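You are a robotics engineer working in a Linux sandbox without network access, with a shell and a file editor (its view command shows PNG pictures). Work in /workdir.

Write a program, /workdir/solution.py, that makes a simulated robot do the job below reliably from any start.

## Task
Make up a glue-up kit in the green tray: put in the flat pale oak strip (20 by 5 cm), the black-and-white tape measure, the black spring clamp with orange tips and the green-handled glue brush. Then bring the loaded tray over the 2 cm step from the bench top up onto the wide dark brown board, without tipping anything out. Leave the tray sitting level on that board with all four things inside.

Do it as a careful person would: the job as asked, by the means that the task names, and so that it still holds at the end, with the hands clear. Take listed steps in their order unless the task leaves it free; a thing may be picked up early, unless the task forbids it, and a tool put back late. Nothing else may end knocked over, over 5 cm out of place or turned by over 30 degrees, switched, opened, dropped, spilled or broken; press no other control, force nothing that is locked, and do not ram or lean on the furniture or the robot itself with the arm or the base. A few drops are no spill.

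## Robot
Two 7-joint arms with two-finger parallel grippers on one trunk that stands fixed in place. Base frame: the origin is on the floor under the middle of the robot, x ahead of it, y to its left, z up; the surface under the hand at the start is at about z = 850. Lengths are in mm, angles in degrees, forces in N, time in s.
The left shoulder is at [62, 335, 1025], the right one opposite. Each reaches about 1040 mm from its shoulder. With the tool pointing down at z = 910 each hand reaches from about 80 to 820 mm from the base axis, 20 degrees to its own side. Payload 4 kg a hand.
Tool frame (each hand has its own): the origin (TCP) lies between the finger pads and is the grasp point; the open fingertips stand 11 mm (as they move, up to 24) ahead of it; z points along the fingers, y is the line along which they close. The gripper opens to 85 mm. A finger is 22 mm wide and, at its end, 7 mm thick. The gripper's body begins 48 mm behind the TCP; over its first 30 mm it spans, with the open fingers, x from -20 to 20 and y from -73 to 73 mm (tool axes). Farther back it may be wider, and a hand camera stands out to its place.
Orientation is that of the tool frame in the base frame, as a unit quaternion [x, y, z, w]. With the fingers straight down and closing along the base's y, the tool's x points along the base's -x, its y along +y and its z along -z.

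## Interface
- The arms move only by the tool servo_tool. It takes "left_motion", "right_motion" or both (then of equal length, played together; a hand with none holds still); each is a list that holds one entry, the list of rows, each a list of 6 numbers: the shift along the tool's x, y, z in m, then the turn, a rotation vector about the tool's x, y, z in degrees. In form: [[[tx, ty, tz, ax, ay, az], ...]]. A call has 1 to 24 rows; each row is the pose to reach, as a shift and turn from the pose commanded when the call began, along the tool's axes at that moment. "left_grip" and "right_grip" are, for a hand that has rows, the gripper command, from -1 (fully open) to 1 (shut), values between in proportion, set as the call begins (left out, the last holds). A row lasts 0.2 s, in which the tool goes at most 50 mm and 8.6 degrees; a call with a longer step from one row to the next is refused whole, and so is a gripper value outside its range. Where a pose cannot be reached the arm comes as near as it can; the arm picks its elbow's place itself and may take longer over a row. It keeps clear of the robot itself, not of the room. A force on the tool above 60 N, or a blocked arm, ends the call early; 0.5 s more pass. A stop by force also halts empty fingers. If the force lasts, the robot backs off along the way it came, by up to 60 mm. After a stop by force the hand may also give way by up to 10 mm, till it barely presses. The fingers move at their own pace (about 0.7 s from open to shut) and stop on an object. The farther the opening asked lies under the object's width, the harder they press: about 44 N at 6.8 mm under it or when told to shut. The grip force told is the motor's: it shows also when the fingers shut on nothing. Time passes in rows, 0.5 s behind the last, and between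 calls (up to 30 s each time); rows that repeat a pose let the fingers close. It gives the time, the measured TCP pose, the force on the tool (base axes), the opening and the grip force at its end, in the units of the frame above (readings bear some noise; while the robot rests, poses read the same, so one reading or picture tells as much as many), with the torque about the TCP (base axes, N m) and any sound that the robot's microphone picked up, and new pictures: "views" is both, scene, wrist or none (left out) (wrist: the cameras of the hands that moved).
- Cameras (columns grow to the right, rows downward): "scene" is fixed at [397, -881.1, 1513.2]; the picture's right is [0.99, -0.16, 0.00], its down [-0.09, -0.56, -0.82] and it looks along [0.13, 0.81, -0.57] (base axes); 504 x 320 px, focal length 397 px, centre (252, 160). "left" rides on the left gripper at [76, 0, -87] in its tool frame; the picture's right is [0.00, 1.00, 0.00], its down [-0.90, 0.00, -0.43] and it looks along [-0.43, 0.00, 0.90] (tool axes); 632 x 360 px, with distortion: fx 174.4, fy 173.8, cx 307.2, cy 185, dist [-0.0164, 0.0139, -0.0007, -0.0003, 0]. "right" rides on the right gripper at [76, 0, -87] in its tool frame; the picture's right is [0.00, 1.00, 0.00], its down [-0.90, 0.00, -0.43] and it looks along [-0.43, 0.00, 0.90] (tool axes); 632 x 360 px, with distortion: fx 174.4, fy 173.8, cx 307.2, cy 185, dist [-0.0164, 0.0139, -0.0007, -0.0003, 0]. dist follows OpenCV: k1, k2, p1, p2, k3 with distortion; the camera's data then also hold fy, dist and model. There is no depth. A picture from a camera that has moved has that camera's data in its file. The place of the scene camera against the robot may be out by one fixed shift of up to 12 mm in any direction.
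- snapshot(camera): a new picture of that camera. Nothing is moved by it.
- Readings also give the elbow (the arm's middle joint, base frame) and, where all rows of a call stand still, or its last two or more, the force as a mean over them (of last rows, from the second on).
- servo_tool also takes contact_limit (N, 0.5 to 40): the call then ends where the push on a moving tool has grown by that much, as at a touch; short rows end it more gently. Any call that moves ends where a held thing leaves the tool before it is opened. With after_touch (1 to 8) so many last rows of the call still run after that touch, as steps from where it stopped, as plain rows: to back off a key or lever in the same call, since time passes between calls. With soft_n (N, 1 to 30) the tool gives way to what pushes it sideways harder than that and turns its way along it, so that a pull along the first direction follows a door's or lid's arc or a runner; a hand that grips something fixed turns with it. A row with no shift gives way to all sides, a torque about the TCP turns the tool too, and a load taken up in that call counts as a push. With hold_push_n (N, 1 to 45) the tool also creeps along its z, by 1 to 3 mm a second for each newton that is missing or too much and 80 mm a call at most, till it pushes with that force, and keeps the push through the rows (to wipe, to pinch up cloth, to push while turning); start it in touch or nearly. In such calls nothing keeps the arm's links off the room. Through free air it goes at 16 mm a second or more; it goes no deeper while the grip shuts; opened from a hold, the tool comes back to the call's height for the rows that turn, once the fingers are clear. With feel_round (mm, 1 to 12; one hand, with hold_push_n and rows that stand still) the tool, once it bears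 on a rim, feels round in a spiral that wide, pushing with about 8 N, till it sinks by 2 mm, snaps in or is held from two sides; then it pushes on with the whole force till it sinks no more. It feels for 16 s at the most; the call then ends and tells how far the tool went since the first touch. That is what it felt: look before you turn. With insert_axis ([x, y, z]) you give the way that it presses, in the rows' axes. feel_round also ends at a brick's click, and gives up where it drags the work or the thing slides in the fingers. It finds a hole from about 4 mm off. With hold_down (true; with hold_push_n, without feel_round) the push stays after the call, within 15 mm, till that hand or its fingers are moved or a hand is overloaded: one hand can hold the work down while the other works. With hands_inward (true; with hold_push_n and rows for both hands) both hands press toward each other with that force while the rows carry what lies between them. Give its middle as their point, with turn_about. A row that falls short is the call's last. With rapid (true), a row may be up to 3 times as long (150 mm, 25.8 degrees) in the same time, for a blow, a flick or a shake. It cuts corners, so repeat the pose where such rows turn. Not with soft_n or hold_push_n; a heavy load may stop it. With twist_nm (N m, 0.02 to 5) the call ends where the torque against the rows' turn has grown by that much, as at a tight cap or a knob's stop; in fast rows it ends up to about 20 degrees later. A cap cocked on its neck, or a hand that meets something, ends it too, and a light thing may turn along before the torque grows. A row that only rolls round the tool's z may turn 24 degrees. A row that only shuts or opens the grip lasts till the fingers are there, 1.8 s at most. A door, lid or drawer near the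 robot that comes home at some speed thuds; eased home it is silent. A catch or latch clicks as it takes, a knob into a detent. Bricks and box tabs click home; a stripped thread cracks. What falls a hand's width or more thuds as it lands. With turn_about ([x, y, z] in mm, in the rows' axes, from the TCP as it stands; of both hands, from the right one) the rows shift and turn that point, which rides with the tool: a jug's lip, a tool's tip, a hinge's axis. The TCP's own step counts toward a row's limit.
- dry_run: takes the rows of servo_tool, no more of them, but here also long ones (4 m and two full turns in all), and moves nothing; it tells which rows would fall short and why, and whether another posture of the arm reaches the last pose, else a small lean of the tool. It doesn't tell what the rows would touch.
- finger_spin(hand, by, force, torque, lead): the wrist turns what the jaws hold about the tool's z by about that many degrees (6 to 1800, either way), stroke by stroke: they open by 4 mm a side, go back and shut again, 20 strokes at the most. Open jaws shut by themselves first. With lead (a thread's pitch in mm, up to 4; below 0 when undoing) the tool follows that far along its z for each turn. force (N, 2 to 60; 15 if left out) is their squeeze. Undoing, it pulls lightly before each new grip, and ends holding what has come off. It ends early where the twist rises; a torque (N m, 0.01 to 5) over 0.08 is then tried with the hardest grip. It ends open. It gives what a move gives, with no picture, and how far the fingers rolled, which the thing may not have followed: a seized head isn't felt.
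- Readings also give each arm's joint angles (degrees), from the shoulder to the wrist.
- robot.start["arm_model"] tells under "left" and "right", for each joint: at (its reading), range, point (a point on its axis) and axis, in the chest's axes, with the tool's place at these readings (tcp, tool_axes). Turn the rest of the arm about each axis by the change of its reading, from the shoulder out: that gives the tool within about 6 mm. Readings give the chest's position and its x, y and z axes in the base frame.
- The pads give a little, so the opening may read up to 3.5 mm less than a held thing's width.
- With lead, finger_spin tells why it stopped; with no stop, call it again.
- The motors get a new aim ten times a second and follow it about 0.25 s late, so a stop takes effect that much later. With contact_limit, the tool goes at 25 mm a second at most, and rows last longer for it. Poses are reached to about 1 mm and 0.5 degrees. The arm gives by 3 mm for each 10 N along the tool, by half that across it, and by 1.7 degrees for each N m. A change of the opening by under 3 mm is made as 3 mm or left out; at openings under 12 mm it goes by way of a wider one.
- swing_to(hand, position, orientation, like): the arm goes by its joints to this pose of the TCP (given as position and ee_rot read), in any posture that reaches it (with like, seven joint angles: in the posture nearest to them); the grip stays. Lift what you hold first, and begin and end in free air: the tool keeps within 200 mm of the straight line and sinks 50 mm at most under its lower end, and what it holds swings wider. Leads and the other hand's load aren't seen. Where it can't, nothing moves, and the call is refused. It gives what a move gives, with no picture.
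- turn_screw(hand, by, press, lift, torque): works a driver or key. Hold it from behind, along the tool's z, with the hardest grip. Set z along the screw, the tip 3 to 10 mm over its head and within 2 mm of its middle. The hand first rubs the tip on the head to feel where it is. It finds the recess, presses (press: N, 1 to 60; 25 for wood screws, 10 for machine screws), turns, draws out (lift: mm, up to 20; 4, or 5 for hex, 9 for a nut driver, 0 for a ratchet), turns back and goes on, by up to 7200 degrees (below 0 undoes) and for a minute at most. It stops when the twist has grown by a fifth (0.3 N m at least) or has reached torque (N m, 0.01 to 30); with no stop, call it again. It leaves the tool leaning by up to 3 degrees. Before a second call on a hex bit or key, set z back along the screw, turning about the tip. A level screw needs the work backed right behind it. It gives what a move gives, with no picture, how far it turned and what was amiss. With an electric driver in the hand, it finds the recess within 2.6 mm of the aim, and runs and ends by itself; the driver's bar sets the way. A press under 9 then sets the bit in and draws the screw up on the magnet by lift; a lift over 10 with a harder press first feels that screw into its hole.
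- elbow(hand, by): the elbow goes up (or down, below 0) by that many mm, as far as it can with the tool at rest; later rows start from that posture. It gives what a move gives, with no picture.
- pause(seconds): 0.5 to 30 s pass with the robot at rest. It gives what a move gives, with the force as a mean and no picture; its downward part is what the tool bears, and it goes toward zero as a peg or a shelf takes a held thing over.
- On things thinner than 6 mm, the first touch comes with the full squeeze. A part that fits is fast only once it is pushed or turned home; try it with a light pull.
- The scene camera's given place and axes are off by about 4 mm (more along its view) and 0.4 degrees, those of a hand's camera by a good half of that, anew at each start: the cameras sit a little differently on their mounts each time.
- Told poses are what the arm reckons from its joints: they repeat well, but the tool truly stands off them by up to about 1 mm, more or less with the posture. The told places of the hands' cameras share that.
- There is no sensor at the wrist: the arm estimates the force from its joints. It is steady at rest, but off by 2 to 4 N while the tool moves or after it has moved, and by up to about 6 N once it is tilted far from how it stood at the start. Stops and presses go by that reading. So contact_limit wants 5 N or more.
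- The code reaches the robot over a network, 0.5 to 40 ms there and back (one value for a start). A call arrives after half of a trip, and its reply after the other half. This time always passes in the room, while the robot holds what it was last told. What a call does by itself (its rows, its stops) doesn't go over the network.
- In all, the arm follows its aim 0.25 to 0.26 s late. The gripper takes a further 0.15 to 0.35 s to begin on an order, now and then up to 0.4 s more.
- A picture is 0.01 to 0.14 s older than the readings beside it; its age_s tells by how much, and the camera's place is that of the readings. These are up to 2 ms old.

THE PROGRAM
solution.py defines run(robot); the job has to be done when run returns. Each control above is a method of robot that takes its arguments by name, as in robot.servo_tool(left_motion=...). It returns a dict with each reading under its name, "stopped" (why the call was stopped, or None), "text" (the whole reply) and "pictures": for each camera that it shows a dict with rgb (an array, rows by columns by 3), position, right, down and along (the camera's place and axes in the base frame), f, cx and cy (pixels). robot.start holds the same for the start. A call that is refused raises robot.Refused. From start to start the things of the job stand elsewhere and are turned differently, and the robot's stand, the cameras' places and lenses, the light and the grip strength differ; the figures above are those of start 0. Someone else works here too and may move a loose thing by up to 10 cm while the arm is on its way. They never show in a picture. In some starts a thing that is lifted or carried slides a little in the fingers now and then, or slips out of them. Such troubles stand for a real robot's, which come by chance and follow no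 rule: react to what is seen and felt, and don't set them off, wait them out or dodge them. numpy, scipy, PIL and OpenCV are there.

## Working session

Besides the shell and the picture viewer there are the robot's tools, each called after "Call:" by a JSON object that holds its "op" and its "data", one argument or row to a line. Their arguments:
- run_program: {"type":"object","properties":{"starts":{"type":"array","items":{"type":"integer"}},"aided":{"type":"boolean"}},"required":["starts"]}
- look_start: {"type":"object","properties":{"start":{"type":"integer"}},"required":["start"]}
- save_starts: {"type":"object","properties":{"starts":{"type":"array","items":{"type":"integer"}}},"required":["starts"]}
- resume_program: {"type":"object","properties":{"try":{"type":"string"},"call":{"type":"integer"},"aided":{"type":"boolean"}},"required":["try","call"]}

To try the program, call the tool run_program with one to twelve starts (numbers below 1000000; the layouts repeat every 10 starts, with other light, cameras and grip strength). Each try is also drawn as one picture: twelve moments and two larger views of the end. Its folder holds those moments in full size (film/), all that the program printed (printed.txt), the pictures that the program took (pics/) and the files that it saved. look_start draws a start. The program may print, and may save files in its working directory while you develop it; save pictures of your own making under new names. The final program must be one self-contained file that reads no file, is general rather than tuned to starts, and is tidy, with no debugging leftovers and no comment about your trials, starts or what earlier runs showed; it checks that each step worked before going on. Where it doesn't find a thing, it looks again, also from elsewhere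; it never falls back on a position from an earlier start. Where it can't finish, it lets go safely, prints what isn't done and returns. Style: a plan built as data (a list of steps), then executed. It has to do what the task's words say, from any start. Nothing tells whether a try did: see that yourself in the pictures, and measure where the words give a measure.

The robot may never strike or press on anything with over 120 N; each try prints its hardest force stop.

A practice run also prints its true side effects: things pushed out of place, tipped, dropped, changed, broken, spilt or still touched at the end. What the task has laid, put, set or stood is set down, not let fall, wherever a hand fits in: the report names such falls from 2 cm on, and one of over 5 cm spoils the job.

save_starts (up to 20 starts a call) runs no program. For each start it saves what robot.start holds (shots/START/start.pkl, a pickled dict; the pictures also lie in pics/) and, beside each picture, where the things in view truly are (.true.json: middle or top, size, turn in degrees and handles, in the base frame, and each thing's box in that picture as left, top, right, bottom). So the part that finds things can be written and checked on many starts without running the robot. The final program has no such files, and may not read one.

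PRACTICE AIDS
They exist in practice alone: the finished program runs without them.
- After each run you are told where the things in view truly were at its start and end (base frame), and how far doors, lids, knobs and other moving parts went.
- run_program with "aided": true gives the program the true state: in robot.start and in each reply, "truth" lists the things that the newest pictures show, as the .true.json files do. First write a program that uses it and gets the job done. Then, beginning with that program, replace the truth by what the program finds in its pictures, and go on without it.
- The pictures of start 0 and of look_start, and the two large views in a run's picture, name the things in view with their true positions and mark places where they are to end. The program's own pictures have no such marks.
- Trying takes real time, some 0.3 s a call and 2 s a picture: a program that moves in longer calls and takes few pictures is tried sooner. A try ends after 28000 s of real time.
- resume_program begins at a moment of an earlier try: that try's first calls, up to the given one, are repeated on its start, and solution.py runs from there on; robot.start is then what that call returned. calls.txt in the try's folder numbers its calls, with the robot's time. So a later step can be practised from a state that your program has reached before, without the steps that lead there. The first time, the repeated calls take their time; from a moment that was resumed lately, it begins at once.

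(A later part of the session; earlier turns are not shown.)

```bash
cd /workdir && sed -n 1,620p solution.py
```

```text
"""Packs a glue-up kit into the green tray and sets the tray on the dark brown board.

The things are found by fitting their shapes to the pictures. Grips, places and routes are chosen by their cost
on a height map of the bench. The job itself is PLAN, at the end of this file: a list of steps, each with a test
of whether it is done. Lengths are in mm, angles in degrees and forces in N.
"""
import collections
import contextlib
import copy
import dataclasses
import functools
import itertools
import math

import cv2
import numpy as np
from scipy.spatial.transform import Rotation

HANDS = ("left", "right")
UPPER_ARM, FOREARM, WRIST_TO_TCP = 420.8, 314.4, 309.5

BENCH = 850.0                           # the height of the bench top
WORK_AREA = (100, 1250, -650, 800)      # where the bench is looked for: x from, x to, y from, y to
FREE_AIR = 1100.0                       # at this height a hand is clear of all that stands on the bench
LOOK_BACK = 90.0                        # this far before a grip the hand stops for a look
RELEASE = 8.0                           # the jaws open by this much to let go

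TRAY_INSIDE = np.array([117.0, 77.0])   # half its inner length and width
TRAY_FLOOR, TRAY_RIM = 3.5, 50.0        # heights over its underside


# ---------------------------------------------------------------- geometry
# A pose is [x, y, z, heading, tilt, roll]. A hand's heading is the bearing of the tool's -x (away from its
# camera), its tilt leans the fingers toward that bearing and its roll leans them along the closing line.
# A thing's pose, its place, is that of the middle of its underside.

def spin(axis, degrees):
    """Rotation matrices about the base's x (0), y (1) or z (2)."""
    a = np.radians(degrees)
    i, j = (axis + 1) % 3, (axis + 2) % 3
    m = np.zeros(np.shape(a) + (3, 3))
    m[..., axis, axis] = 1
    m[..., i, i] = m[..., j, j] = np.cos(a)
    m[..., j, i] = np.sin(a)
    m[..., i, j] = -np.sin(a)
    return m


def axes_of(pose):
    pose = np.asarray(pose, float)
    return spin(2, pose[..., 3]) @ spin(1, -pose[..., 4]) @ spin(0, pose[..., 5])


def tool_axes(pose):
    return axes_of(pose) * [-1, 1, -1]


def pose_from(position, axes):
    angles = (np.arctan2(axes[..., 1, 0], axes[..., 0, 0]), np.arcsin(np.clip(axes[..., 2, 0], -1, 1)),
              np.arctan2(axes[..., 2, 1], axes[..., 2, 2]))
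    return np.concatenate([position, np.degrees(np.stack(angles, -1))], -1)


def hand_pose(readings, hand):
    axes = Rotation.from_quat(readings[hand + "_ee_rot"]).as_matrix() * [-1, 1, -1]
    return pose_from(readings[hand + "_position"], axes)


def flat(x, y, z, heading=0):
    return np.array([x, y, z, heading, 0, 0], float)


def from_thing(place, points):
    """Points in a thing's own frame in the base frame, for one place or many."""
    return points @ np.swapaxes(axes_of(place), -1, -2) + place[..., None, :3]


def from_tool(pose, points):
    return from_thing(pose, points * [-1, 1, -1])


def compose(place, local):
    """Poses that are given in a thing's frame, in the base frame."""
    axes = axes_of(place)
    return pose_from(place[..., :3] + (axes @ local[..., :3, None])[..., 0], axes @ axes_of(local))


def relative(place, pose):
    """A pose that is given in the base frame, in a thing's frame."""
    axes = axes_of(place)
    return pose_from((pose[:3] - place[:3]) @ axes, axes.T @ axes_of(pose))


def wrap(degrees, period=360):
    return (degrees + period / 2) % period - period / 2


def apart(a, b):
    """How far places or poses lie apart, a degree counting as a millimetre."""
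    return np.hypot(np.linalg.norm((a - b)[..., :3], axis=-1), np.linalg.norm(wrap((a - b)[..., 3:]), axis=-1))


def raised(pose, by):
    out = np.array(pose, float)
    out[..., 2] += by
    return out


def backed(pose, by):
    """The pose drawn back along the fingers."""
    out = np.array(pose, float)
    out[..., :3] -= by * tool_axes(out)[..., 2]
    return out


def subdivide(way, step, turn):
    """The poses along a way, without its first, at most step mm and turn degrees apart."""
    out = []
    for a, b in zip(way[:-1], way[1:]):
        count = int(max(np.linalg.norm((b - a)[:3]) / step, np.abs(b - a)[3:].sum() / turn)) + 1
        out.extend(np.linspace(a, b, count + 1)[1:])
    return np.array(out)


def combinations(*axes):
    return np.array(list(itertools.product(*axes)), float)


def flat_places(xs, ys, z, headings):
    return combinations(xs, ys, [z], headings, [0], [0])


def box(x, y, z, pitch=None):
    """The corners of a box, or with pitch (one, or one for each axis) a lattice of points on its faces."""
    if pitch is None:
        return combinations(x, y, z)
    spans = np.array([x, y, z], float)
    points = combinations(*map(np.linspace, *spans.T, np.int32(np.ptp(spans, axis=1) / pitch) + 2))
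    return points[((points == points.min(0)) | (points == points.max(0))).any(1)]


def fingertip(opening):
    """How far the fingertips stand ahead of the TCP."""
    return math.sqrt(57.15 ** 2 - (opening / 2 - 5.5) ** 2) - 32.7


def hand_boxes(opening):
    """The hand's bulk as boxes in the tool frame: first the fingers, then the body."""
    tip, half = fingertip(opening), opening / 2
    elbow = 61 + 12 * opening / 85
    finger = [((-11, 11), (half, half + 7), (tip - 7, tip)),
              ((-11, 11), (half, half + 12), (tip - 39, tip - 7)),
              ((-14, 14), (half, half + 29), (tip - 58, tip - 40)),
              ((-17, 17), (half + 10, (half + 29 + elbow) / 2), (tip - 75, tip - 56)),
              ((-20, 20), (30, elbow), (-88, tip - 70))]
    fingers = [(x, (side * y[0], side * y[1]), z) for x, y, z in finger for side in (1, -1)]
    body = [((-20, 20), (-40, 40), (-100, -48)), ((-38, 38), (-38, 38), (-310, -100)),
            ((-55, -35), (-20, 20), (-120, -83)), ((38, 100), (-24, 24), (-122, -83)),
            ((35, 80), (-47, 47), (-172, -135))]
    return fingers, body


@functools.lru_cache(None)
def hand_points(opening, fine=True):
    """Points on the hand; the fine ones lie so close that a thin wall cannot pass between them."""
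    fingers, body = hand_boxes(opening)
    return np.vstack([box(*b, (12, 3, 12) if fine else 13) for b in fingers[:6]]
                     + [box(*b, 30) for b in fingers[6:] + body])


def arm_lines(shoulder, pose):
    """The line from the shoulder to the wrist at these poses, and the forearm's direction with the elbow up."""
    line = backed(pose, WRIST_TO_TCP)[..., :3] - shoulder
    span = np.linalg.norm(line, axis=-1, keepdims=True)
    ahead = line / span
    above = [0, 0, 1] - ahead[..., 2:] * ahead
    above /= np.linalg.norm(above, axis=-1, keepdims=True) + 1e-9
    cos = np.clip((span ** 2 + FOREARM ** 2 - UPPER_ARM ** 2) / (2 * span * FOREARM), -1, 1)
    return line, cos * ahead - np.sqrt(1 - cos ** 2) * above


def posture(shoulder, pose):
    """The joint angles with which the arm, elbow up, reaches this pose; the two arms mirror each other."""
    line, forearm = arm_lines(shoulder, pose)
    bearing, side = math.degrees(math.atan2(line[1], line[0])), math.copysign(1, shoulder[1])
    links = [line - FOREARM * forearm, forearm] @ spin(2, bearing)
    upper, lower = np.degrees(np.arctan2(links[:, 0], links[:, 2])).tolist()
    wrist = (spin(2, bearing) @ spin(1, lower)).T @ tool_axes(pose)
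    turn, bend, twist = Rotation.from_matrix(wrist).as_euler("ZYZ", degrees=True).tolist()
    return [-side * bearing, upper, 0, wrap(lower - upper), side * turn, bend, side * wrap(twist + 180)]


def reach_margin(shoulder, pose):
    """How far (mm or degrees) the arm, elbow up, stays from its limits at these poses."""
    pose = np.asarray(pose, float)
    line, forearm = arm_lines(shoulder, pose)
    span, forearm = np.linalg.norm(line, axis=-1), (forearm[..., None, :] @ tool_axes(pose))[..., 0, :]
    bend = np.degrees(np.arccos(np.clip(forearm[..., 2], -1, 1)))
    twist = np.degrees(np.abs(np.arctan2(forearm[..., 1], forearm[..., 0])))
    plan = line[..., :2]
    out = np.linalg.norm(plan, axis=-1)
    past_trunk = shoulder[:2] + np.clip(-plan @ shoulder[:2] / out ** 2, 0, 1)[..., None] * plan
    off_trunk, off_shoulder = (np.linalg.norm(v, axis=-1) for v in (past_trunk, (pose[..., :3] - shoulder)[..., :2]))
    return np.min([UPPER_ARM + FOREARM - 5 - span, span - 270, out - 120, off_trunk - 180, off_shoulder - 160,
                   114 - bend, bend - 12, 166 - twist], axis=0)


# ---------------------------------------------------------------- pictures

WASHED_OUT = 251    # from this value of green on, a pixel has lost its colour


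def ramp(value, none, full):
    return np.clip((value - none) / (full - none), 0, 1)


def sample(image, pixels):
    """The image's values at these pixels (any leading shape), 0 outside it."""
    out = cv2.remap(image, pixels.reshape(-1, pixels.shape[-2], 2).astype(np.float32), None, cv2.INTER_LINEAR)
    return out.reshape(pixels.shape[:-1] + image.shape[2:])


def ground(area, cell, z):
    """A lattice of points over area (x from, x to, y from, y to), rows by y and columns by x."""
    x, y = np.meshgrid(np.arange(area[0], area[1], cell), np.arange(area[2], area[3], cell))
    return np.stack([x, y, np.full(x.shape, z)], -1).astype(np.float32)


class View:
    """One picture, with the robot masked out and its colours told against the bench's own.
    One that is washed out by too much light is masked out whole."""

    def __init__(self, picture, robot_bulk):
        self.lens = picture
        self.eye = np.asarray(picture["position"], np.float32)
        self.axes = np.array([picture["right"], picture["down"], picture["along"]], np.float32).T
        self.on_hand = "dist" in picture
        rgb = picture["rgb"].astype(np.float32)
        self.clear = self._unhidden(robot_bulk)
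        wood, not_washed_out = self._bench_colour(rgb)
        self.tone = np.log((cv2.GaussianBlur(rgb, (0, 0), 0.6) + 4) / (wood + 4))
        self.usable = bool(not_washed_out > 0.45)
        self.on_bench = self.clear = self.clear * self.usable
        self.maps = {}

    def confine(self, area):
        """Leaves out what lies beyond the bench, for all but the vivid colours."""
        points = ground(np.add(area, [14, -10, 14, -10]), 4, BENCH).reshape(-1, 3)
        pixels = self.pixels(points[(points - self.eye) @ self.axes[:, 2] > 15])
        inside = cv2.fillConvexPoly(np.zeros_like(self.clear), cv2.convexHull(pixels.astype(np.int32)), 1)
        self.on_bench = self.clear * inside
        return self

    def without(self, cover):
        """The same view, less what a convex cloud of points covers."""
        view, free = copy.copy(self), self._unhidden([cover])
        view.clear, view.on_bench = self.clear * free, self.on_bench * free
        return view

    def mask(self, kind):
        return self.clear if kind in ("green", "orange", "pencil") else self.on_bench

    def pixels(self, points):
        local = (np.asarray(points, np.float32) - self.eye) @ self.axes
        depth = np.maximum(local[..., 2], 1e-3)
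        x, y = np.clip(local[..., 0] / depth, -3, 3), np.clip(local[..., 1] / depth, -3, 3)
        if self.on_hand:
            k1, k2, p1, p2, k3 = (float(k) for k in self.lens["dist"])
            r2 = np.minimum(x * x + y * y, 6)
            scale = 1 + r2 * (k1 + r2 * (k2 + r2 * k3))
            x, y = (x * scale + 2 * p1 * x * y + p2 * (r2 + 2 * x * x),
                    y * scale + 2 * p2 * x * y + p1 * (r2 + 2 * y * y))
        return np.stack([self.lens["cx"] + self.lens["f"] * x,
                         self.lens["cy"] + self.lens.get("fy", self.lens["f"]) * y], -1)

    def weight(self, kind, points):
        """How much this view counts at these points: 0 where hidden, more where it sees finely."""
        ray = np.asarray(points, np.float32) - self.eye
        far = np.linalg.norm(ray, axis=-1)
        fine = self.lens["f"] / far * np.abs(ray[..., 2]) / far
        return sample(self.mask(kind), self.pixels(points)) * fine * (1 if self.on_hand else 0.7)

    def _unhidden(self, bulk):
        hidden = np.zeros(self.lens["rgb"].shape[:2], np.uint8)
        for points in bulk:
            own_housing = np.linalg.norm(points - self.eye, axis=1).min() < 20
            points = points[(points - self.eye) @ self.axes[:, 2] > 15]
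            if len(points) > 2 and not own_housing:
                cv2.fillConvexPoly(hidden, cv2.convexHull(self.pixels(points).astype(np.int32)), 1)
        hidden = cv2.dilate(hidden, np.ones((9, 9), np.uint8))
        hidden[[0, 1, -2, -1]] = hidden[:, [0, 1, -2, -1]] = 1
        return (1 - hidden).astype(np.float32)

    def _bench_colour(self, rgb):
        """The usual colour of the light wood in the picture, and the share of it that is not washed out."""
        pixels = self.pixels(ground(WORK_AREA, 8, BENCH))
        seen = sample(rgb, pixels)[sample(self.clear, pixels) > 0.9]
        red, green, blue = seen.T
        wood = seen[(red > 0.85 * green) & (green > 0.75 * red) & ((green > 1.12 * blue) | (green > 250))]
        if len(wood) < 20:
            return np.full(3, 200, np.float32), 0
        wood = wood[wood[:, 1] > 0.6 * np.percentile(wood[:, 1], 90)]
        return np.median(wood, axis=0), np.mean(wood[:, 1] < WASHED_OUT)

    def colour(self, kind, blur=0):
        """How much each pixel looks like that kind of surface, from 0 to 1."""
        if (kind, blur) not in self.maps:
            if blur:
                self.maps[kind, blur] = cv2.GaussianBlur(self.colour(kind), (0, 0), blur)
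            else:
                red, light, blue = np.moveaxis(self.tone, -1, 0)
                self.maps[kind, blur] = COLOURS[kind](light, red - light, blue - light)
                if kind == "oak":       # where the picture is washed out, one pale wood looks like another
                    self.maps[kind, blur][self.lens["rgb"][..., 1] > WASHED_OUT] = 0.35
        return self.maps[kind, blur]


# Each rule takes a pixel's lightness, redness and blueness as logarithms against the bench's colour.
COLOURS = {
    "any": lambda l, r, b: np.stack([l, r, 1.5 * b], -1),
    "green": lambda l, r, b: ramp(-r - np.maximum(b, 0), 0.12, 0.45),
    "brown": lambda l, r, b: np.min([ramp(l, -0.22, -0.4), ramp(r + b, 0.07, 0.16), ramp(b, -0.08, 0),
                                     ramp(r, -0.02, 0.05), ramp(r, 0.4, 0.3)], axis=0),
    "orange": lambda l, r, b: ramp(r + 0.3 * np.minimum(b + 0.15, 0) + 0.25 * np.minimum(l + 0.3, 0), 0.11, 0.24),
    "grey": lambda l, r, b: np.min([np.maximum(ramp(b - r, 0.13, 0.3), ramp(l, -1.0, -1.5) * ramp(r, 0.22, 0.1)),
                                    ramp(b, 0.62, 0.48), ramp(r, -0.45, -0.3),
                                    np.maximum(ramp(l, 0.05, -0.1), ramp(b, 0.19, 0.25))], axis=0),
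    "black": lambda l, r, b: ramp(l, -0.7, -1.2) * ramp(r, 0.12, 0) * ramp(r, -0.5, -0.35),
    "white": lambda l, r, b: ramp(l, -0.45, -0.2) * ramp(b, 0.13, 0.22) * ramp(r, -0.35, -0.25),
    "pencil": lambda l, r, b: np.min([ramp(r, 0.03, 0.11), ramp(b, -0.1, -0.23), ramp(l, 0.15, -0.05)], axis=0),
    "oak": lambda l, r, b: np.min([ramp(b, 0.0, -0.08), ramp(b - 1.5 * np.maximum(l, 0), -0.5, -0.35),
                                   ramp(r, -0.25, -0.15), ramp(r, 0.25, 0.17)], axis=0),
    "bench": lambda l, r, b: np.min([ramp(l, -0.6, -0.4), ramp(abs(r), 0.16, 0.1), ramp(b - r, 0.22, 0.14),
                                     ramp(b, -0.3, -0.2)], axis=0),
    "wood": lambda l, r, b: np.min([ramp(b + 0.8 * r - np.maximum(l, 0), -0.38, -0.25), ramp(r, -0.25, -0.15),
                                    np.maximum(ramp(b - r - 0.25 * l, 0.25, 0.16), ramp(l, 0, 0.025)),
                                    ramp(l, -1.5, -1.1)], axis=0),
    "clutter": lambda l, r, b: 1 - np.maximum(COLOURS["wood"](l, r, b), COLOURS["green"](l, r, b)),
}


def robot_bulk(readings, shoulders):
    """Both arms as a list of convex point clouds."""
    bulk = []
    for hand in HANDS:
        pose = hand_pose(readings, hand)
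        fingers, body = hand_boxes(min(readings[hand + "_finger_gap"], 85))
        bulk += [from_tool(pose, box(*b, 20)) for b in fingers + body]
        joints = [shoulders[hand] - [0, 0, 280], shoulders[hand], np.array(readings[hand + "_elbow"]),
                  backed(pose, WRIST_TO_TCP)[:3]]
        link = box(*[(-42, 42)] * 3)
        bulk += [np.vstack([a + link, b + link]) for a, b in zip(joints[:-1], joints[1:])]
    return bulk


def mount_error(view, pose, opening):
    """How far a hand camera sits from its told place (tool frame), found by fitting the edges of the finger pads."""
    tip, face, back = fingertip(opening), opening / 2 + 1, opening / 2 + 7.4
    pad = np.array([(11, back, tip - 37), (11, face, tip - 37), (-11, face, tip - 37),
                    (-11, face, tip), (11, face, tip), (11, back, tip)])
    lines = pad[[(0, 1), (1, 2), (2, 3), (3, 4), (4, 5), (5, 0), (1, 4)], :]
    lines = np.vstack([lines, lines * [1, -1, 1]])
    points = np.linspace(lines[:, 0], lines[:, 1], 9, axis=1)[:, 1:-1].reshape(-1, 3)
    along = np.repeat(np.diff(view.pixels(from_tool(pose, lines)), axis=1)[:, 0], 7, axis=0)
    lengths = np.linalg.norm(along, axis=1)
    normals = along[:, ::-1] * [1, -1] / lengths[:, None]
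    error = np.zeros(3)
    for step, blur in ((3, 1.8), (1, 1.0), (0.3, 0.7)):
        trials = error + step * combinations(*[range(-3, 4)] * 3)
        pixels, image = view.pixels(from_tool(pose, points - trials[:, None])), view.colour("any", blur)
        contrast = np.abs(sample(image, pixels + blur * normals) - sample(image, pixels - blur * normals))[..., 0]
        error = trials[np.argmax(contrast / (contrast + 0.6) @ lengths)]
    return error


# ---------------------------------------------------------------- the things

@dataclasses.dataclass
class Hold:
    """A way to take hold: the jaws close across a line through `middle`, the fingertips at its height."""
    middle: tuple
    width: float
    play: float = 0     # how far along the line the grip may lie
    bearing: float = 0
    cost: float = 0
    roll: float = 0     # the thing is carried turned about the line by this much, to make up for its sag
    slim: bool = False  # the jaws may close level however the thing leans, since it turns to suit them


@dataclasses.dataclass(eq=False)
class Shape:
    """A thing as it lies: how it looks, the room it takes up and the ways to take hold of it."""
    parts: list             # (colour, corners of a convex part in the thing's frame)
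    least: float            # the share of its outline that the pictures must bear out
    solids: list = None     # its convex pieces, where these differ from the parts
    holds: tuple = ()
    period: float = 180     # it looks the same after this turn
    marks: tuple = ()       # (colour, its usual share of the thing's area at the least)
    by_edges: bool = False  # fitted by any edges rather than by those of its colour
    on_edge: bool = False   # only a fall gets it so; it is sought near its last place and has to be laid flat
    cell: float = 3         # the pitch of the search for it
    turns: tuple = (0,)     # turns to try where its plan tells little

    def __post_init__(self):
        self.solids = self.solids or [corners for _, corners in self.parts]
        self.corners = np.vstack(self.solids)
        self.radius = np.hypot(*self.corners[:, :2].T).max()
        self.height = self.corners[:, 2].max()
        self.sole = np.vstack([plan_points(solid) for solid in self.solids])


def plan_points(corners):
    """Points that cover a convex piece's plan, at z = 0."""
    ring = cv2.convexHull(np.float32(corners[:, :2]))[:, 0]
    ring = np.pad(np.vstack([ring, ring[:1]]), ((0, 0), (0, 2)))
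    edge, coarse = (subdivide(ring, pitch, 1)[:, :3] for pitch in (8, 24))
    return np.vstack([edge, *(edge.mean(0) + share * (coarse - edge.mean(0)) for share in (0.25, 0.6))])


def bar(a, b, half, z):
    """A level bar from a to b."""
    a, b = np.array(a, float), np.array(b, float)
    side = half * np.array([a[1] - b[1], b[0] - a[0]]) / np.linalg.norm(b - a)
    return np.array([[*(end + s * side), h] for end in (a, b) for s in (1, -1) for h in z])


def tray_shape():
    (u, v), floor = TRAY_INSIDE + 1.5, box((-119, 119), (-79, 79), (0, TRAY_FLOOR))
    ring = [(u, v), (-u, v), (-u, -v), (u, -v)]
    walls = [bar(a, b, 1.5, (0, TRAY_RIM)) for a, b in zip(ring, ring[1:] + ring[:1])]
    holds = [Hold((0, side * v, z), 3, 42, cost=cost, roll=-4.5 * side)
             for side in (1, -1) for z, cost in ((14, 0), (20, 12), (25, 60))]
    return Shape([("green", box((-119.5, 119.5), (-79.5, 79.5), (0, TRAY_RIM)))], 0.33, [floor] + walls, holds,
                 marks=(("green", 0.55),), cell=6)


def cup_shape():
    pencils = [("pencil", np.vstack([box((r - 3, r + 3), (-3, 3), (z,)) for r, z in ends]) @ spin(2, bearing))
               for bearing in range(0, 360, 60) for ends in (((24, 60), (31, 95)), ((31, 95), (39, 130)))]
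    return Shape(pencils, 0.12, [np.float32([53, 0, 158]) @ spin(2, np.arange(0, 360, 20))], period=60)


def clamp_shape():
    arm = [("orange", bar((-76, 38.5), (-32, 34.5), 5, (3, 20))),
           ("grey", bar((-34, 27), (-5, 21.5), 6, (5, 18))),
           ("grey", bar((-5, 21.5), (46, 19), 6.5, (5, 18))),
           ("grey", bar((46, 19), (62, 12), 5, (6, 17)))]
    jaws = ("orange", box((54, 75), (-7.5, 7.5), (4, 19)))
    parts = arm + [(colour, corners * [1, -1, 1]) for colour, corners in arm] + [jaws]
    holds = [Hold((19, 0, 6), 57, 6), Hold((63, 0, 6), 17, cost=70, slim=True)]
    holds += [Hold((-50, 33 * side, 6), 15, 6, bearing=-13 * side, cost=80, slim=True) for side in (1, -1)]
    return Shape(parts, 0.17, holds=holds, period=360)


def tape_shapes():
    """The tape measure standing, and lying on its side."""
    profile = [(-33, 0), (33, 0)] + [(33.5 * math.cos(a), 33.5 + 33.5 * math.sin(a)) for a in np.linspace(0, np.pi, 9)]
    marks = (("black", 0.15), ("white", 0.05))
    return [Shape([("grey", np.array([(u, v, z) for u, z in profile for v in (-16, 16)]))], 0.26,
                  holds=[Hold((0, 0, 24), 32), Hold((0, 0, 24), 67, bearing=90, cost=25)], marks=marks,
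                  turns=range(0, 180, 30)),
            Shape([("grey", np.array([(u, v - 33.5, z) for u, v in profile for z in (1, 32)]))], 0.26,
                  holds=[Hold((0, 0, 8), 67, bearing=bearing) for bearing in (0, 90)], period=360, marks=marks,
                  turns=range(0, 360, 40))]


def brush_shape():
    parts = [("green", box((-30, 97), (-7, 7), (2, 11))), ("grey", box((-60, -31), (-7, 7), (2, 11)))]
    holds = [Hold((-5, 0, 2.5), 16, 42, slim=True), Hold((68, 0, 2.5), 16, 17, cost=60, slim=True)]
    return Shape(parts, 0.26, [box((-96, 97), (-8, 8), (0, 12))], holds, period=360)


def plank_shape(colour, size, least, **more):
    u, v, z = size[0] / 2, size[1] / 2, size[2]
    faces = [(colour, box((-u, u), (-v, v), heights)) for heights in ((0, z), (z,))]
    cuts = np.linspace(0, z, z // 23 + 2)
    layers = [box((-u, u), (-v, v), heights) for heights in zip(cuts, cuts[1:])]
    return Shape(faces, least, layers, marks=((colour, 0.35),), by_edges=True, **more)


def strip_shapes():
    """The oak strip lying flat, and standing on its long edge."""
    def holds(z, width):
        ends = [Hold((side * x, 0, z), width, 11, cost=x) for side in (1, -1) for x in (50, 80)]
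        return [Hold((0, 0, z), width, 30), *ends]

    return [plank_shape("oak", (200, 50, 18), 0.33, holds=holds(3, 50)),
            plank_shape("oak", (200, 18, 50), 0.38, holds=holds(32, 18), on_edge=True)]


# Each thing has one shape for each way it can lie.
SHAPES = {
    "board": [plank_shape("brown", (420, 140, 22), 0.35, cell=6)],
    "tray": [tray_shape()],
    "cup": [cup_shape()],
    "strip": strip_shapes(),
    "tape": tape_shapes(),
    "clamp": [clamp_shape()],
    "brush": [brush_shape()],
}


# ---------------------------------------------------------------- finding things

SLIDES = flat_places(range(-2, 3), range(-2, 3), 0, range(-2, 3))
LEANS = combinations(*[(-1, 0, 1)] * 6)


@dataclasses.dataclass(eq=False)
class Sighting:
    shape: Shape
    place: np.ndarray
    quality: float = 0      # the share of its outline that the pictures bear out
    seen: float = 0         # how many whole outlines were in view

    def cover(self):
        """The room that it takes up, even if it hangs a little lower."""
        return from_thing(self.place, np.vstack([self.shape.corners, raised(self.shape.corners, -12)]))


def fused(views, colour, points, process=None):
    """The views' weighted verdict on this colour at a lattice of points."""
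    total = weights = 0
    for view in views:
        weight, image = view.weight(colour, points), sample(view.colour(colour), view.pixels(points))
        if process:
            weight, image = weight[..., None], process(image)
        total, weights = total + weight * image, weights + weight
    return total / (weights + 0.01)


def edges(image):
    """An image's edges as two layers, the cosine and sine of twice their bearing; faint ones count less."""
    dy, dx = np.gradient(np.atleast_3d(cv2.GaussianBlur(np.float32(image), (0, 0), 0.6)), axis=(0, 1))
    xx, yy, xy = (dx * dx).sum(-1), (dy * dy).sum(-1), (dx * dy).sum(-1)
    return np.stack([xx - yy, 2 * xy], -1) / (xx + yy + 0.04 ** 2)[..., None]


def footprint(corners, origin, cell, size):
    mask = np.zeros(size, np.uint8)
    hull = cv2.convexHull(np.round((corners[:, :2] - origin) / cell * 16).astype(np.int32))
    return cv2.fillConvexPoly(mask, hull, 1, shift=4)


def disc(cells):
    return cv2.getStructuringElement(cv2.MORPH_ELLIPSE, (2 * cells + 1, 2 * cells + 1))


def bench_area(views):
    """The bench top's extent: x from, x to, y from, y to."""
    points = ground(WORK_AREA, 5, BENCH)
    top = cv2.morphologyEx(np.uint8(fused(views, "bench", points) > 0.5), cv2.MORPH_OPEN, disc(5))
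    _, labels, stats, _ = cv2.connectedComponentsWithStats(top)
    top = labels == 1 + stats[1:, cv2.CC_STAT_AREA].argmax()
    x, y = (line[share > 0.08 * share.max()]
            for line, share in ((points[0, :, 0], top.sum(0)), (points[:, 0, 1], top.sum(1))))
    return np.array([x[0], x[-1], y[0], y[-1]], float)


def likely_places(shape, views, area, z, count):
    """Slides the shape's plan over the bench, at every turn, and gives the best matches."""
    cell, half = shape.cell, int(shape.radius / shape.cell) + 6
    if min(area[1] - area[0], area[3] - area[2]) < 10:
        return []
    wide = np.add(area, np.array([-1, 1, -1, 1]) * half * cell)
    layers = {}
    for colour, corners in shape.parts:
        layers.setdefault((colour, corners[:, 2].mean().round()), []).append(corners)
    maps = {key: fused(views, key[0], ground(wide, cell, z + key[1])) for key in layers}
    marks = [fused(views, colour, ground(wide, cell, z + shape.height / 2)) / share for colour, share in shape.marks]
    if shape.by_edges:
        lines = fused(views, "any", ground(wide, cell, z + shape.height), edges)
    yaws = np.arange(0, shape.period, 4 if shape.by_edges else 6 if shape.radius > 60 else 15)
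    scores = []
    for yaw in yaws:
        score = 0
        for key, parts in layers.items():
            inside = np.max([footprint(c @ spin(2, -yaw), -half * cell, cell, (2 * half + 1,) * 2) for c in parts], 0)
            ring = cv2.dilate(inside, disc(4)) - cv2.dilate(inside, disc(1))
            kernel = np.float32(inside / inside.sum() - 0.8 * ring / ring.sum())
            score = score + cv2.matchTemplate(maps[key], kernel, cv2.TM_CCORR) / len(layers)
        if shape.by_edges:
            kernel = edges(inside / 8)
            score = score + 2 * cv2.matchTemplate(lines, kernel / np.linalg.norm(kernel, axis=-1).sum(), cv2.TM_CCORR)
        for mark in marks:
            score = score * np.minimum(cv2.matchTemplate(mark, np.float32(inside / inside.sum()), cv2.TM_CCORR), 1)
        scores.append(score)
    best, turn = np.max(scores, 0), np.argmax(scores, 0)
    places = []
    for _ in range(count):
        row, column = np.unravel_index(best.argmax(), best.shape)
        places.append(flat(area[0] + column * cell, area[2] + row * cell, z, yaws[turn[row, column]]))
        cv2.circle(best, (int(column), int(row)), 8, -9, -1)
    return places


def outline(view, corners, place):
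    """Points of a part's outline in this view (thing's frame), their outward normals and weights."""
    pixels = view.pixels(from_thing(place, corners))
    ring = cv2.convexHull(pixels, returnPoints=False)[:, 0]
    points, normals, lengths = [], [], []
    for a, b in zip(ring, np.roll(ring, -1)):
        edge, length = pixels[b] - pixels[a], np.linalg.norm(corners[b] - corners[a])
        count = int(min(length / 8, 14)) + 1
        normal = np.array([edge[1], -edge[0]]) / (np.linalg.norm(edge) + 1e-6)
        points.extend(np.linspace(corners[a], corners[b], 2 * count + 1)[1::2])
        normals.extend([normal * np.sign(normal @ (pixels[a] - pixels.mean(0)))] * count)
        lengths.extend([min(length / count, 8)] * count)
    return np.array(points), np.array(normals), np.array(lengths)


def agreement(shape, views, place, trials, blur):
    """For each trial place, the share of the outline that the views bear out; and how much is in view."""
    total, weights, seen = collections.Counter(), collections.Counter(), 0
    for view in views:
        shown, whole = 0, 1e-6
        for colour, corners in shape.parts:
            points, normals, lengths = outline(view, corners, place)
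            weight = lengths * view.weight(colour, from_thing(place, points))
            whole, shown = whole + lengths.sum(), shown + lengths[weight > 0].sum()
```

```bash
cd /workdir && sed -n 620,1100p solution.py
```

```text
            whole, shown = whole + lengths.sum(), shown + lengths[weight > 0].sum()
            if not weight.any():
                continue
            pixels, across = view.pixels(from_thing(trials, points)), 1.5 * blur * normals
            image = view.colour("any" if shape.by_edges else colour, blur)
            step = sample(image, pixels - across) - sample(image, pixels + across)
            if shape.by_edges:
                along = across[:, ::-1] * [1, -1]
                drift = np.linalg.norm(sample(image, pixels - along) - sample(image, pixels + along), axis=-1)
                step = np.linalg.norm(step, axis=-1)
                step = (step - drift) / (step + drift + 0.08)
            total[colour] = total[colour] + step @ weight
            weights[colour] += weight.sum()
        seen += shown / whole
    shares = sum((total[colour] / math.sqrt(weights[colour]) for colour in total), np.zeros(len(trials)))
    return shares / (sum(map(math.sqrt, weights.values())) + 1e-6), seen


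def fit(shape, views, place, stages=(4, 4, 1.3, 0.5), steps=SLIDES):
    """Moves the shape from a rough place, in ever finer steps, till its outline suits the views."""
    scale = np.append([1, 1, 1], 57 / np.array([shape.radius, shape.radius, max(shape.corners[:, 1].max(), 25)]))
    for step in stages:
        trials = place + steps * step * scale
        share, seen = agreement(shape, views, place, trials, 1.6 if step > 2 else 1.0)
        best = np.argmax(share - 1e-3 * step * np.abs(steps).sum(1))
        place = trials[best]
    sighting = Sighting(shape, place, share[best], seen)
    for colour, usual in shape.marks:
        sighting.quality *= min(colour_share(sighting, views, colour) / usual, 1)
    return sighting


def colour_share(sighting, views, colour):
    """The share of the thing's area in the pictures that has this colour."""
    total, weights = 0, 1e-6
    corners = from_thing(sighting.place, sighting.shape.corners)
    for view in views:
        inside = footprint(view.pixels(corners), 0, 1, view.clear.shape) * view.mask(colour)
        total, weights = total + (inside * view.colour(colour)).sum(), weights + inside.sum()
    return total / weights


def best_first(sightings):
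    return sorted(sightings, key=lambda sighting: -sighting.quality)


def level_sightings(shape, views, area, z):
    """Sightings of a shape that lies level at z, with its middle in this area."""
    found = []
    for place in likely_places(shape, views, area, z, 3):
        turned = best_first(fit(shape, views, place + flat(0, 0, 0, turn), (4,)) for turn in shape.turns)
        found.append(fit(shape, views, turned[0].place))
    return found


def leaning_sightings(shape, views, area, last):
    """Sightings of a shape that lies on or against other things in this area, or steeply so at its last place."""
    gentle = [place + [0, 0, 0, 0, *lean] for z in BENCH + np.arange(4, 60, 12)
              for place in likely_places(shape, views, area, z, 3)
              for lean in ((0, 0), (12, 0), (-12, 0), (0, 25), (0, -25))]
    steep = combinations(last[:1], last[1:2], (BENCH + 20, BENCH + 40), last[3:4], (-25, 0, 25), range(-60, 61, 30))
    rough = [sighting for places, count in ((gentle, 10), (steep, 6))
             for sighting in best_first(fit(shape, views, place, (4,)) for place in places)[:count]]
    better = [fit(shape, views, sighting.place, (5, 3, 3), LEANS) for sighting in rough]
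    found = [fit(shape, views, sighting.place, (3, 1.5, 1.5, 1.5, 0.7), LEANS) for sighting in best_first(better)[:4]]
    return [sighting for sighting in found if from_thing(sighting.place, shape.corners)[:, 2].min() > BENCH - 6
            and (math.hypot(*sighting.place[4:]) > 7 or sighting.place[2] > BENCH + 12)]


def around(place, radius):
    return np.repeat(place[:2], 2) + np.array([-1, 1, -1, 1]) * radius


def inset(area, points):
    """How far these points or poses lie inside the area's edges."""
    return np.minimum(points[..., :2] - area[::2], area[1::2] - points[..., :2]).min(-1)


def overlap(a, b):
    return np.where([True, False, True, False], np.maximum(a, b), np.minimum(a, b))


def over(thing, support):
    """Whether a thing's middle lies within the other's plan."""
    return bool((np.abs(relative(support.place, thing.place)[:2]) < support.shape.corners.max(0)[:2]).all())


# ---------------------------------------------------------------- free space, grips and routes

MAP_CELL = 2.0
MAP_ORIGIN = np.array(WORK_AREA[::2], float)
MAP_SIZE = ground(WORK_AREA, MAP_CELL, BENCH).shape[:2]


def on_map(corners):
    return footprint(corners, MAP_ORIGIN, MAP_CELL, MAP_SIZE)


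def clutter_heights(views, things, bench):
    """A height map of the wall and of whatever lies on the bench besides the known things."""
    heights = np.full(MAP_SIZE, BENCH, np.float32)
    known = [on_map(from_thing(thing.place, thing.shape.corners)) for name, thing in things.items() if name != "strip"]
    solid = on_map(box(bench[:2] + [45, 0], bench[2:] + [45, -45], [0])) & ~cv2.dilate(np.max(known, 0), disc(8))
    solid &= fused([view for view in views if view.on_hand], "clutter", ground(WORK_AREA, MAP_CELL, BENCH + 14)) > 0.62
    for top in range(30, 160, 20):
        solid = cv2.morphologyEx(solid, cv2.MORPH_OPEN, disc(1))
        heights[solid > 0] = BENCH + top
        solid = cv2.dilate(solid, disc(2))
        for view in views:
            pixels = view.pixels(ground(WORK_AREA, MAP_CELL, BENCH + top + 8))
            solid &= (sample(view.colour("clutter", 1.0), pixels) > 0.25) | (sample(view.on_bench, pixels) < 1)
    heights[:, int((bench[1] - MAP_ORIGIN[0]) / MAP_CELL):] = BENCH + 900
    return heights


class Obstacles:
    """Everything on the bench as a height map, with the free room round it at each height."""

    def __init__(self, clutter, things):
        self.heights = clutter.copy()
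        for thing in things:
            for solid in thing.shape.solids:
                corners = from_thing(thing.place, solid)
                self.heights = np.maximum(self.heights, on_map(corners) * np.float32(corners[:, 2].max()))
        self.tops = np.unique(self.heights)
        layers = [np.uint8(self.heights >= top) for top in (*self.tops, np.inf)]
        self.room = MAP_CELL * np.array([
            np.minimum(cv2.distanceTransform(1 - solid, cv2.DIST_L2, 5), 99)
            - np.minimum(cv2.distanceTransform(solid, cv2.DIST_L2, 5), 99) for solid in layers], np.float32)

    @staticmethod
    def _cells(points):
        cells = np.rint((points[..., :2] - MAP_ORIGIN) / MAP_CELL).astype(int)
        return np.clip(cells[..., 1], 0, MAP_SIZE[0] - 1), np.clip(cells[..., 0], 0, MAP_SIZE[1] - 1)

    def height(self, points):
        return self.heights[self._cells(points)]

    def clearance(self, points):
        """The least sideways room of each cloud of points; below 0 where it is inside something."""
        return self.room[(np.searchsorted(self.tops, points[..., 2]), *self._cells(points))].min(-1)

    def tool_clearance(self, poses, points):
        """The same for one cloud in the tool frame at each of these poses, a few at a time to spare memory."""
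        parts = np.array_split(poses.reshape(-1, 6), poses.size // 200 + 1)
        return np.concatenate([self.clearance(from_tool(part, points)) for part in parts]).reshape(poses.shape[:-1])


def cramped(room, wanted, least):
    """The cost of having less room than wanted; endless under the least."""
    return np.where(room < least, np.inf, 20 * (np.maximum(wanted - room, 0) / wanted) ** 2)


def hand_room(obstacles, poses, openings):
    room = np.zeros(len(poses))
    for opening in np.unique(openings):
        these = openings == opening
        room[these] = obstacles.tool_clearance(poses[these], hand_points(opening))
    return room


@dataclasses.dataclass
class Arm:
    shoulder: np.ndarray
    misses: list    # poses at which it has failed

    def cost(self, poses, *on_the_way):
        """The cost of working at these poses, which grows near the arm's limits and near its misses."""
        margin = np.min([reach_margin(self.shoulder, pose) for pose in (poses, *on_the_way)], 0)
        return 0.6 * cramped(margin, 16, 0) + sum(15 * ramp(apart(poses, miss), 40, 0) for miss in self.misses)


def grip_pose(spot, heading, tilt, width):
    """The hand pose that has the pads' ends over spot, their lowest corner at its height."""
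    tip, lean = fingertip(width), math.radians(tilt)
    back = (tip - 8) * math.sin(lean)
    rise = tip * math.cos(lean) + 11 * abs(math.sin(lean))
    return compose(flat(*spot, heading), np.array([-back, 0, rise, 0, tilt, 0]))


GRIP = np.dtype([("spot", float, 6), ("pose", float, 6), ("carry", float, 6),
                 ("width", float), ("opening", float), ("slim", bool), ("cost", float)])
DETOUR = 0.05       # the cost of carrying a thing by a millimetre
STOPOVER = 25       # the cost of setting an item down on its way to take a better grip
TILTS = {0: 0, -15: 3, -25: 6, -35: 10, -45: 16, 15: 4, 25: 9, 35: 16}      # tilt: its cost


@functools.lru_cache(None)
def grips_of(shape):
    """All grips of a shape, with the hand's pose in its frame."""
    grips = []
    for hold in shape.holds:
        for offset in np.linspace(-hold.play, hold.play, 1 + 2 * min(int(hold.play / 6), 4)):
            spot = compose(flat(*hold.middle, hold.bearing), flat(offset, 0, 0))[:3]
            for flip, tilt, spare in itertools.product((0, 180), TILTS, (12, 22)):
                pose = grip_pose(spot, hold.bearing + flip, tilt, hold.width)
                carry = compose(np.array([*spot, 0, 0, hold.roll]), pose - flat(*spot))
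                cost = hold.cost + TILTS[tilt] + 0.6 * abs(offset)
                grips.append((flat(*spot), pose, carry, hold.width, min(hold.width + spare, 85), hold.slim, cost))
    return np.array(grips, GRIP)


def taking(place, grip):
    """The hand's pose for taking a thing at this place."""
    unroll = place * [0, 0, 0, 0, 0, 1] * np.expand_dims(grip["slim"], -1)
    return compose(place, compose(grip["spot"] - unroll, grip["pose"] - grip["spot"]))


def hover(place, level, grip):
    """The hand's pose with the thing lifted from this place to the carrying level."""
    return compose(raised(place, np.maximum(level - place[..., 2], 20)) * [1, 1, 1, 1, 0, 0], grip["carry"])


def grip_costs(place, grips, obstacles):
    """The cost of each grip on a thing at this place, as far as the room for the hand goes."""
    poses = taking(place, grips)
    room = np.minimum(*(hand_room(obstacles, pose, grips["opening"]) for pose in (poses, backed(poses, LOOK_BACK))))
    return grips["cost"] + 1.5 * cramped(room, 10, -3)


def lift_costs(arm, places, grips, level):
    """What it costs the arm to come up to a thing, grip it and lift it."""
    poses = taking(places, grips)
    return arm.cost(poses, backed(poses, LOOK_BACK), hover(places, level, grips))


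def pick_costs(arm, place, grips, level, obstacles, others):
    """The whole cost of each grip on a thing at this place; others are the obstacles less the thing itself."""
    jaws = combinations((-11, 0, 11), np.linspace(-0.5, 0.5, 31), [6]) * np.ones((len(grips), 1, 1))
    jaws[..., 1] *= grips["opening"][:, None]
    between_jaws = others.clearance(from_tool(taking(place, grips), jaws))
    return grip_costs(place, grips, obstacles) + lift_costs(arm, place, grips, level) + cramped(between_jaws, 1, 0)


def best_pair(arm, grips, picks, goals, goal_costs, level, obstacles, bound=np.inf):
    """The cheapest way to set a thing down, as (cost, grip, goal); None where none is under the bound.
    Picks are the costs of the grips."""
    least = (picks[:, None] + goal_costs).ravel()
    order, best = np.argsort(least), None
    for start in range(0, len(order), 1000):
        pairs = order[start:start + 1000]
        pairs = pairs[least[pairs] < bound]
        if not len(pairs):
            break
        grip, goal = grips[pairs // len(goals)], goals[pairs % len(goals)]
        poses = compose(goal, grip["pose"])
        cost = least[pairs] + arm.cost(poses, hover(goal, level, grip))
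        open_ = cost < bound
        room = hand_room(obstacles, poses[open_], np.minimum(grip["width"][open_] + RELEASE, 85))
        cost[open_] += 1.5 * cramped(room, 8, 1)
        if cost.min() < bound:
            bound, best = cost.min(), (cost.min(), grip[cost.argmin()], goal[cost.argmin()])
    return best


def onward_costs(arm, places, grips, picks, goals, goal_costs, level, obstacles):
    """For each place, about what the move from there to the best goal would cost this arm."""
    costs = np.full(len(places), np.inf)
    for k in np.flatnonzero(grips["opening"] - grips["width"] < 15):
        best = best_pair(arm, grips[[k]], picks[[k]], goals, goal_costs, level, obstacles, costs.min() + 40)
        if best:
            cost, grip, goal = best
            costs = np.minimum(costs, cost + lift_costs(arm, places, grip, level) + DETOUR * apart(places, goal))
    return costs


def goals_in_tray(shape, tray, obstacles, aside):
    """Places for a thing in the tray and their costs; aside is the tray's axis along which it should make room."""
    local = flat_places(range(-92, 93, 4), range(-56, 57, 4), 0, range(0, 360, 90))
    corners = from_thing(local, shape.corners)[..., :2]
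    fits = (np.abs(corners) < TRAY_INSIDE - 2).all((1, 2))
    places, corners = compose(tray, local[fits]), corners[fits]
    sole = from_thing(places, shape.sole)
    places[:, 2] = obstacles.height(sole).max(1)
    sole[..., 2] = places[:, 2:3] + 1
    borne = np.mean([(obstacles.height(sole + shift) > sole[..., 2] - 3).mean(1)
                     for shift in combinations((-6, 6), (-6, 6), [0])], 0)
    room, depth = obstacles.clearance(sole), tray[2] + TRAY_RIM - places[:, 2]
    costs = (cramped(room, 10, 1) + 0.2 * cramped(room, 20, 1) + 100 * (1 - borne)
             + 10 * cramped(depth, 20, 6) - 0.4 * depth)
    if aside is not None:
        costs -= 0.6 * np.maximum(corners[..., aside].min(1), -corners[..., aside].max(1))
    return places, costs


def goals_on_board(shape, board, obstacles):
    """Places for the tray on the board, the middle and the board's own direction costing least."""
    turns = np.add.outer((0, 180), range(-24, 25, 8)).flat
    local = flat_places(range(-75, 76, 15), (-10, 0, 10), board.shape.height, turns)
    places = compose(board.place, local)
    room = obstacles.clearance(from_thing(raised(places, 1), shape.sole))
    return places, np.abs(local[:, :2]) @ [0.3, 0.6] + np.abs(wrap(local[:, 3], 180)) + cramped(room, 20, 2)


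def goals_on_bench(shape, bench, obstacles):
    """Free places on the bench, clear of its edges, and their costs. A thing on edge is laid over there."""
    edge = shape.radius + 15
    z, rolls = (BENCH + 6, (-40, 40)) if shape.on_edge else (BENCH, (0,))
    places = combinations(np.arange(bench[0] + edge, 760, 40), np.arange(bench[2] + edge, bench[3] - edge, 40), [z],
                          range(0, 360, 30), [0], rolls)
    sole = from_thing(raised(places, 1), shape.sole)
    costs = 1.5 * cramped(obstacles.clearance(sole), 50, 14) + 0.5 * cramped(inset(bench, sole).min(-1), 80, 0)
    return places[costs < np.inf], costs[costs < np.inf]


def route(shoulder, start, end, bulk, obstacles, sag, bench):
    """A short, low way over the bench that keeps the bulk (tool frame) clear even if it sags; or None."""
    def room(poses):
        return obstacles.tool_clearance(raised(poses, -sag), bulk)

    def costs(ways):
        poses = np.linspace(ways[:, :-1], ways[:, 1:], 10, axis=2).reshape(len(ways), -1, 6)
        high, outside = poses[..., 2] - max(start[2], end[2]), 90 - inset(bench, poses)
        rate = (1 + 3 * cramped(room(poses), 35, -np.inf) + cramped(reach_margin(shoulder, poses), 8, -np.inf)
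                + (np.maximum(high, 0) + np.maximum(outside, 0)) / 20)
        return (np.linalg.norm(np.diff(poses, axis=1), axis=-1) * (rate[:, 1:] + rate[:, :-1])).sum(1)

    def passable(way, wanted):
        """Only close to an end of the way may there be less room than wanted, and then as little as there."""
        poses, ends = subdivide(way, 15, 5), way[[0, -1]]
        near_ends = (room(ends) - 3 + 0.2 * apart(poses[:, None], ends)).min(1)
        return (reach_margin(shoulder, poses).min() > min(reach_margin(shoulder, ends).min(), 0) - 2
                and (room(poses) > np.minimum(near_ends, wanted)).all())

    turn = wrap(end[3] - start[3])
    straight = np.array([np.linspace(start, [*end[:3], start[3] + by, *end[4:]], 5)
                         for by in (turn, turn - math.copysign(360, turn))])
    for way in straight:
        if passable(way, 30):
            return way
    random, found = np.random.default_rng(0), []
    while len(found) < 2 or len(found) < 6 and not any(passable(way, 12) for way in found):
        ways = straight
        for spread, count in [(1, 300)] + [(0.75 ** k, 90) for k in range(1, 10)]:
            trials = ways[np.arange(count) % len(ways)]
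            noise = (random.normal(size=(count, 1, 4)) + random.normal(size=(count, 3, 4))) * [90, 70, 30, 35]
            trials[:, 1:-1, :4] += spread * noise
            trials[:, 1:-1, 2] = np.maximum(trials[:, 1:-1, 2], min(start[2], end[2]))
            ways = np.vstack([ways, trials])
            ways = ways[np.argsort(costs(ways))[:10]]
        found.append(ways[0])
    return next((found[k] for k in np.argsort(costs(np.array(found))) if passable(found[k], 6)), None)


def ready_pose(shoulder, pose):
    """A pose above this one, in free air and well within reach."""
    pulls = np.arange(-150, 400, 25.0)
    inward = (shoulder - pose[:3])[:2] / np.linalg.norm((shoulder - pose[:3])[:2])
    poses = np.tile([*pose[:2], max(pose[2], FREE_AIR), *pose[3:]], (len(pulls), 1))
    poses[:, :2] += pulls[:, None] * inward
    return poses[np.argmax(np.minimum(reach_margin(shoulder, poses), 12) - 0.01 * np.abs(pulls)
                           - 0.1 * np.maximum(poses[:, 0] - 750, 0))]


# ---------------------------------------------------------------- the robot

class Setback(Exception):
    """A step went otherwise than planned."""


class Rig:
    """The robot's controls, in terms of hand poses."""

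    def __init__(self, robot):
        self.robot, self.readings = robot, dict(robot.start)
        chest = np.array(robot.start["chest position"])
        self.shoulders = {"left": chest + [60, 330, 0], "right": chest + [60, -330, 0]}
        self.offsets = {"scene": np.zeros(3)}       # camera: its true place less its told one, in its mount's axes

    def call(self, control, **arguments):
        try:
            reply = getattr(self.robot, control)(**arguments)
        except self.robot.Refused as refusal:
            raise Setback(f"{control} was refused: {refusal}") from refusal
        self.readings.update(reply)
        return reply

    def pose(self, hand):
        return hand_pose(self.readings, hand)

    def gap(self, hand):
        return self.readings[hand + "_finger_gap"]

    def view(self, camera):
        """A new picture. A hand camera's first one also serves to find its true place."""
        picture = dict(self.call("snapshot", camera=camera)["pictures"][camera])
        bulk = robot_bulk(self.readings, self.shoulders)
        if camera not in self.offsets:
            self.offsets[camera] = mount_error(View(picture, bulk), self.pose(camera), min(self.gap(camera), 85))
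        axes = tool_axes(self.pose(camera)) if camera in HANDS else np.eye(3)
        picture["position"] = picture["position"] + axes @ self.offsets[camera]
        return View(picture, bulk)

    def grip(self, hand, opening):
        self.call("servo_tool", **{hand + "_motion": [[[0.0] * 6] * 3],
                                   hand + "_grip": float(np.clip(1 - opening / 42.5, -1, 1))})

    def swing(self, hand, pose):
        """Goes through free air, into the posture that has the elbow up."""
        reply = self.call("swing_to", hand=hand, position=pose[:3].tolist(), like=posture(self.shoulders[hand], pose),
                          orientation=Rotation.from_matrix(tool_axes(pose)).as_quat().tolist())
        if reply["stopped"]:
            raise Setback(reply["stopped"])

    def move(self, hand, way, step=34, touch=None):
        """Follows the poses, step mm to a row. With touch (N), tells whether a touch ended the move."""
        way = np.array([self.pose(hand), *way], float)
        way[:, 3] = np.unwrap(way[:, 3], period=360)
        poses = subdivide(way, step, step / 5)
        options = {"contact_limit": touch} if touch else {}
        for part in np.array_split(poses, math.ceil(len(poses) / 24)):
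            here = self.pose(hand)
            axes = tool_axes(here)
            rows = np.hstack([(part[:, :3] - here[:3]) @ axes / 1000,
                              Rotation.from_matrix(axes.T @ tool_axes(part)).as_rotvec(degrees=True)])
            stopped = self.call("servo_tool", **{hand + "_motion": [rows.tolist()]}, **options)["stopped"]
            if stopped and touch and "force" in stopped:
                return True
            if stopped:
                raise Setback(stopped)
            if apart(self.pose(hand), part[-1]) > 14:
                raise Setback(f"the {hand} hand fell short")
        return False


# ---------------------------------------------------------------- the job

ITEMS = ("strip", "tape", "clamp", "brush")
# The tray's axis along which an item makes room for the others, and how far from the middle it has to keep.
ASIDE = {"strip": (1, 19), "tape": (0, 43)}
PARK = {"left": np.array([300, 560, 1130, 220, 0, 0.0]), "right": np.array([240, -590, 1130, 125, 0, 0.0])}
STATIONS = ({"left": [(340, 280, 180), (660, 300, 180)], "right": [(370, -200, 180), (680, -230, 180)]},
            {"left": [(380, -130, 140), (660, -90, 150)], "right": [(380, 180, 220), (660, 130, 210)]},
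            {"left": [(330, 120, 120), (600, 420, 270)], "right": [(600, -60, 230), (400, -380, 90)]})


@dataclasses.dataclass
class Move:
    """A thing's way from where it lies to a goal, with one grip of one hand."""
    name: str
    hand: str
    cost: float
    grip: np.void
    goal: np.ndarray
    final: bool     # the goal is where the thing is to end, not a stop on the way


class Job:
    def __init__(self, robot):
        self.rig = Rig(robot)
        self.things = {}        # name: its latest sighting
        self.bench = self.clutter = None
        self.surveyed = self.reviewed = False
        self.out = set(HANDS)   # the hands that are not parked
        self.held = None        # the move whose thing is in the hand
        self.fallen = set()     # things that have slipped from the hand and not been taken up again
        self.trying = None      # the hand, and its pose, with which a thing is about to be taken or set down
        self.misses = {hand: [] for hand in HANDS}      # such poses at which that has failed

    # ---- what is known

    def known(self, *names):
        return all(name in self.things for name in names)

    def in_tray(self, name):
        if not self.known(name, "tray"):
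            return False
        thing = self.things[name]
        place = relative(self.things["tray"].place, thing.place)
        return bool((np.abs(place[:2]) < TRAY_INSIDE).all() and place[2] < TRAY_RIM - 5
                    and (np.abs(from_thing(place, thing.shape.corners)[:, :2]) < TRAY_INSIDE + 14).all())

    def contents(self):
        return [name for name in ITEMS if self.in_tray(name)]

    def packed(self, name):
        return self.in_tray(name) and name not in self.fallen

    def on_board(self):
        if not self.known("board", "tray"):
            return False
```

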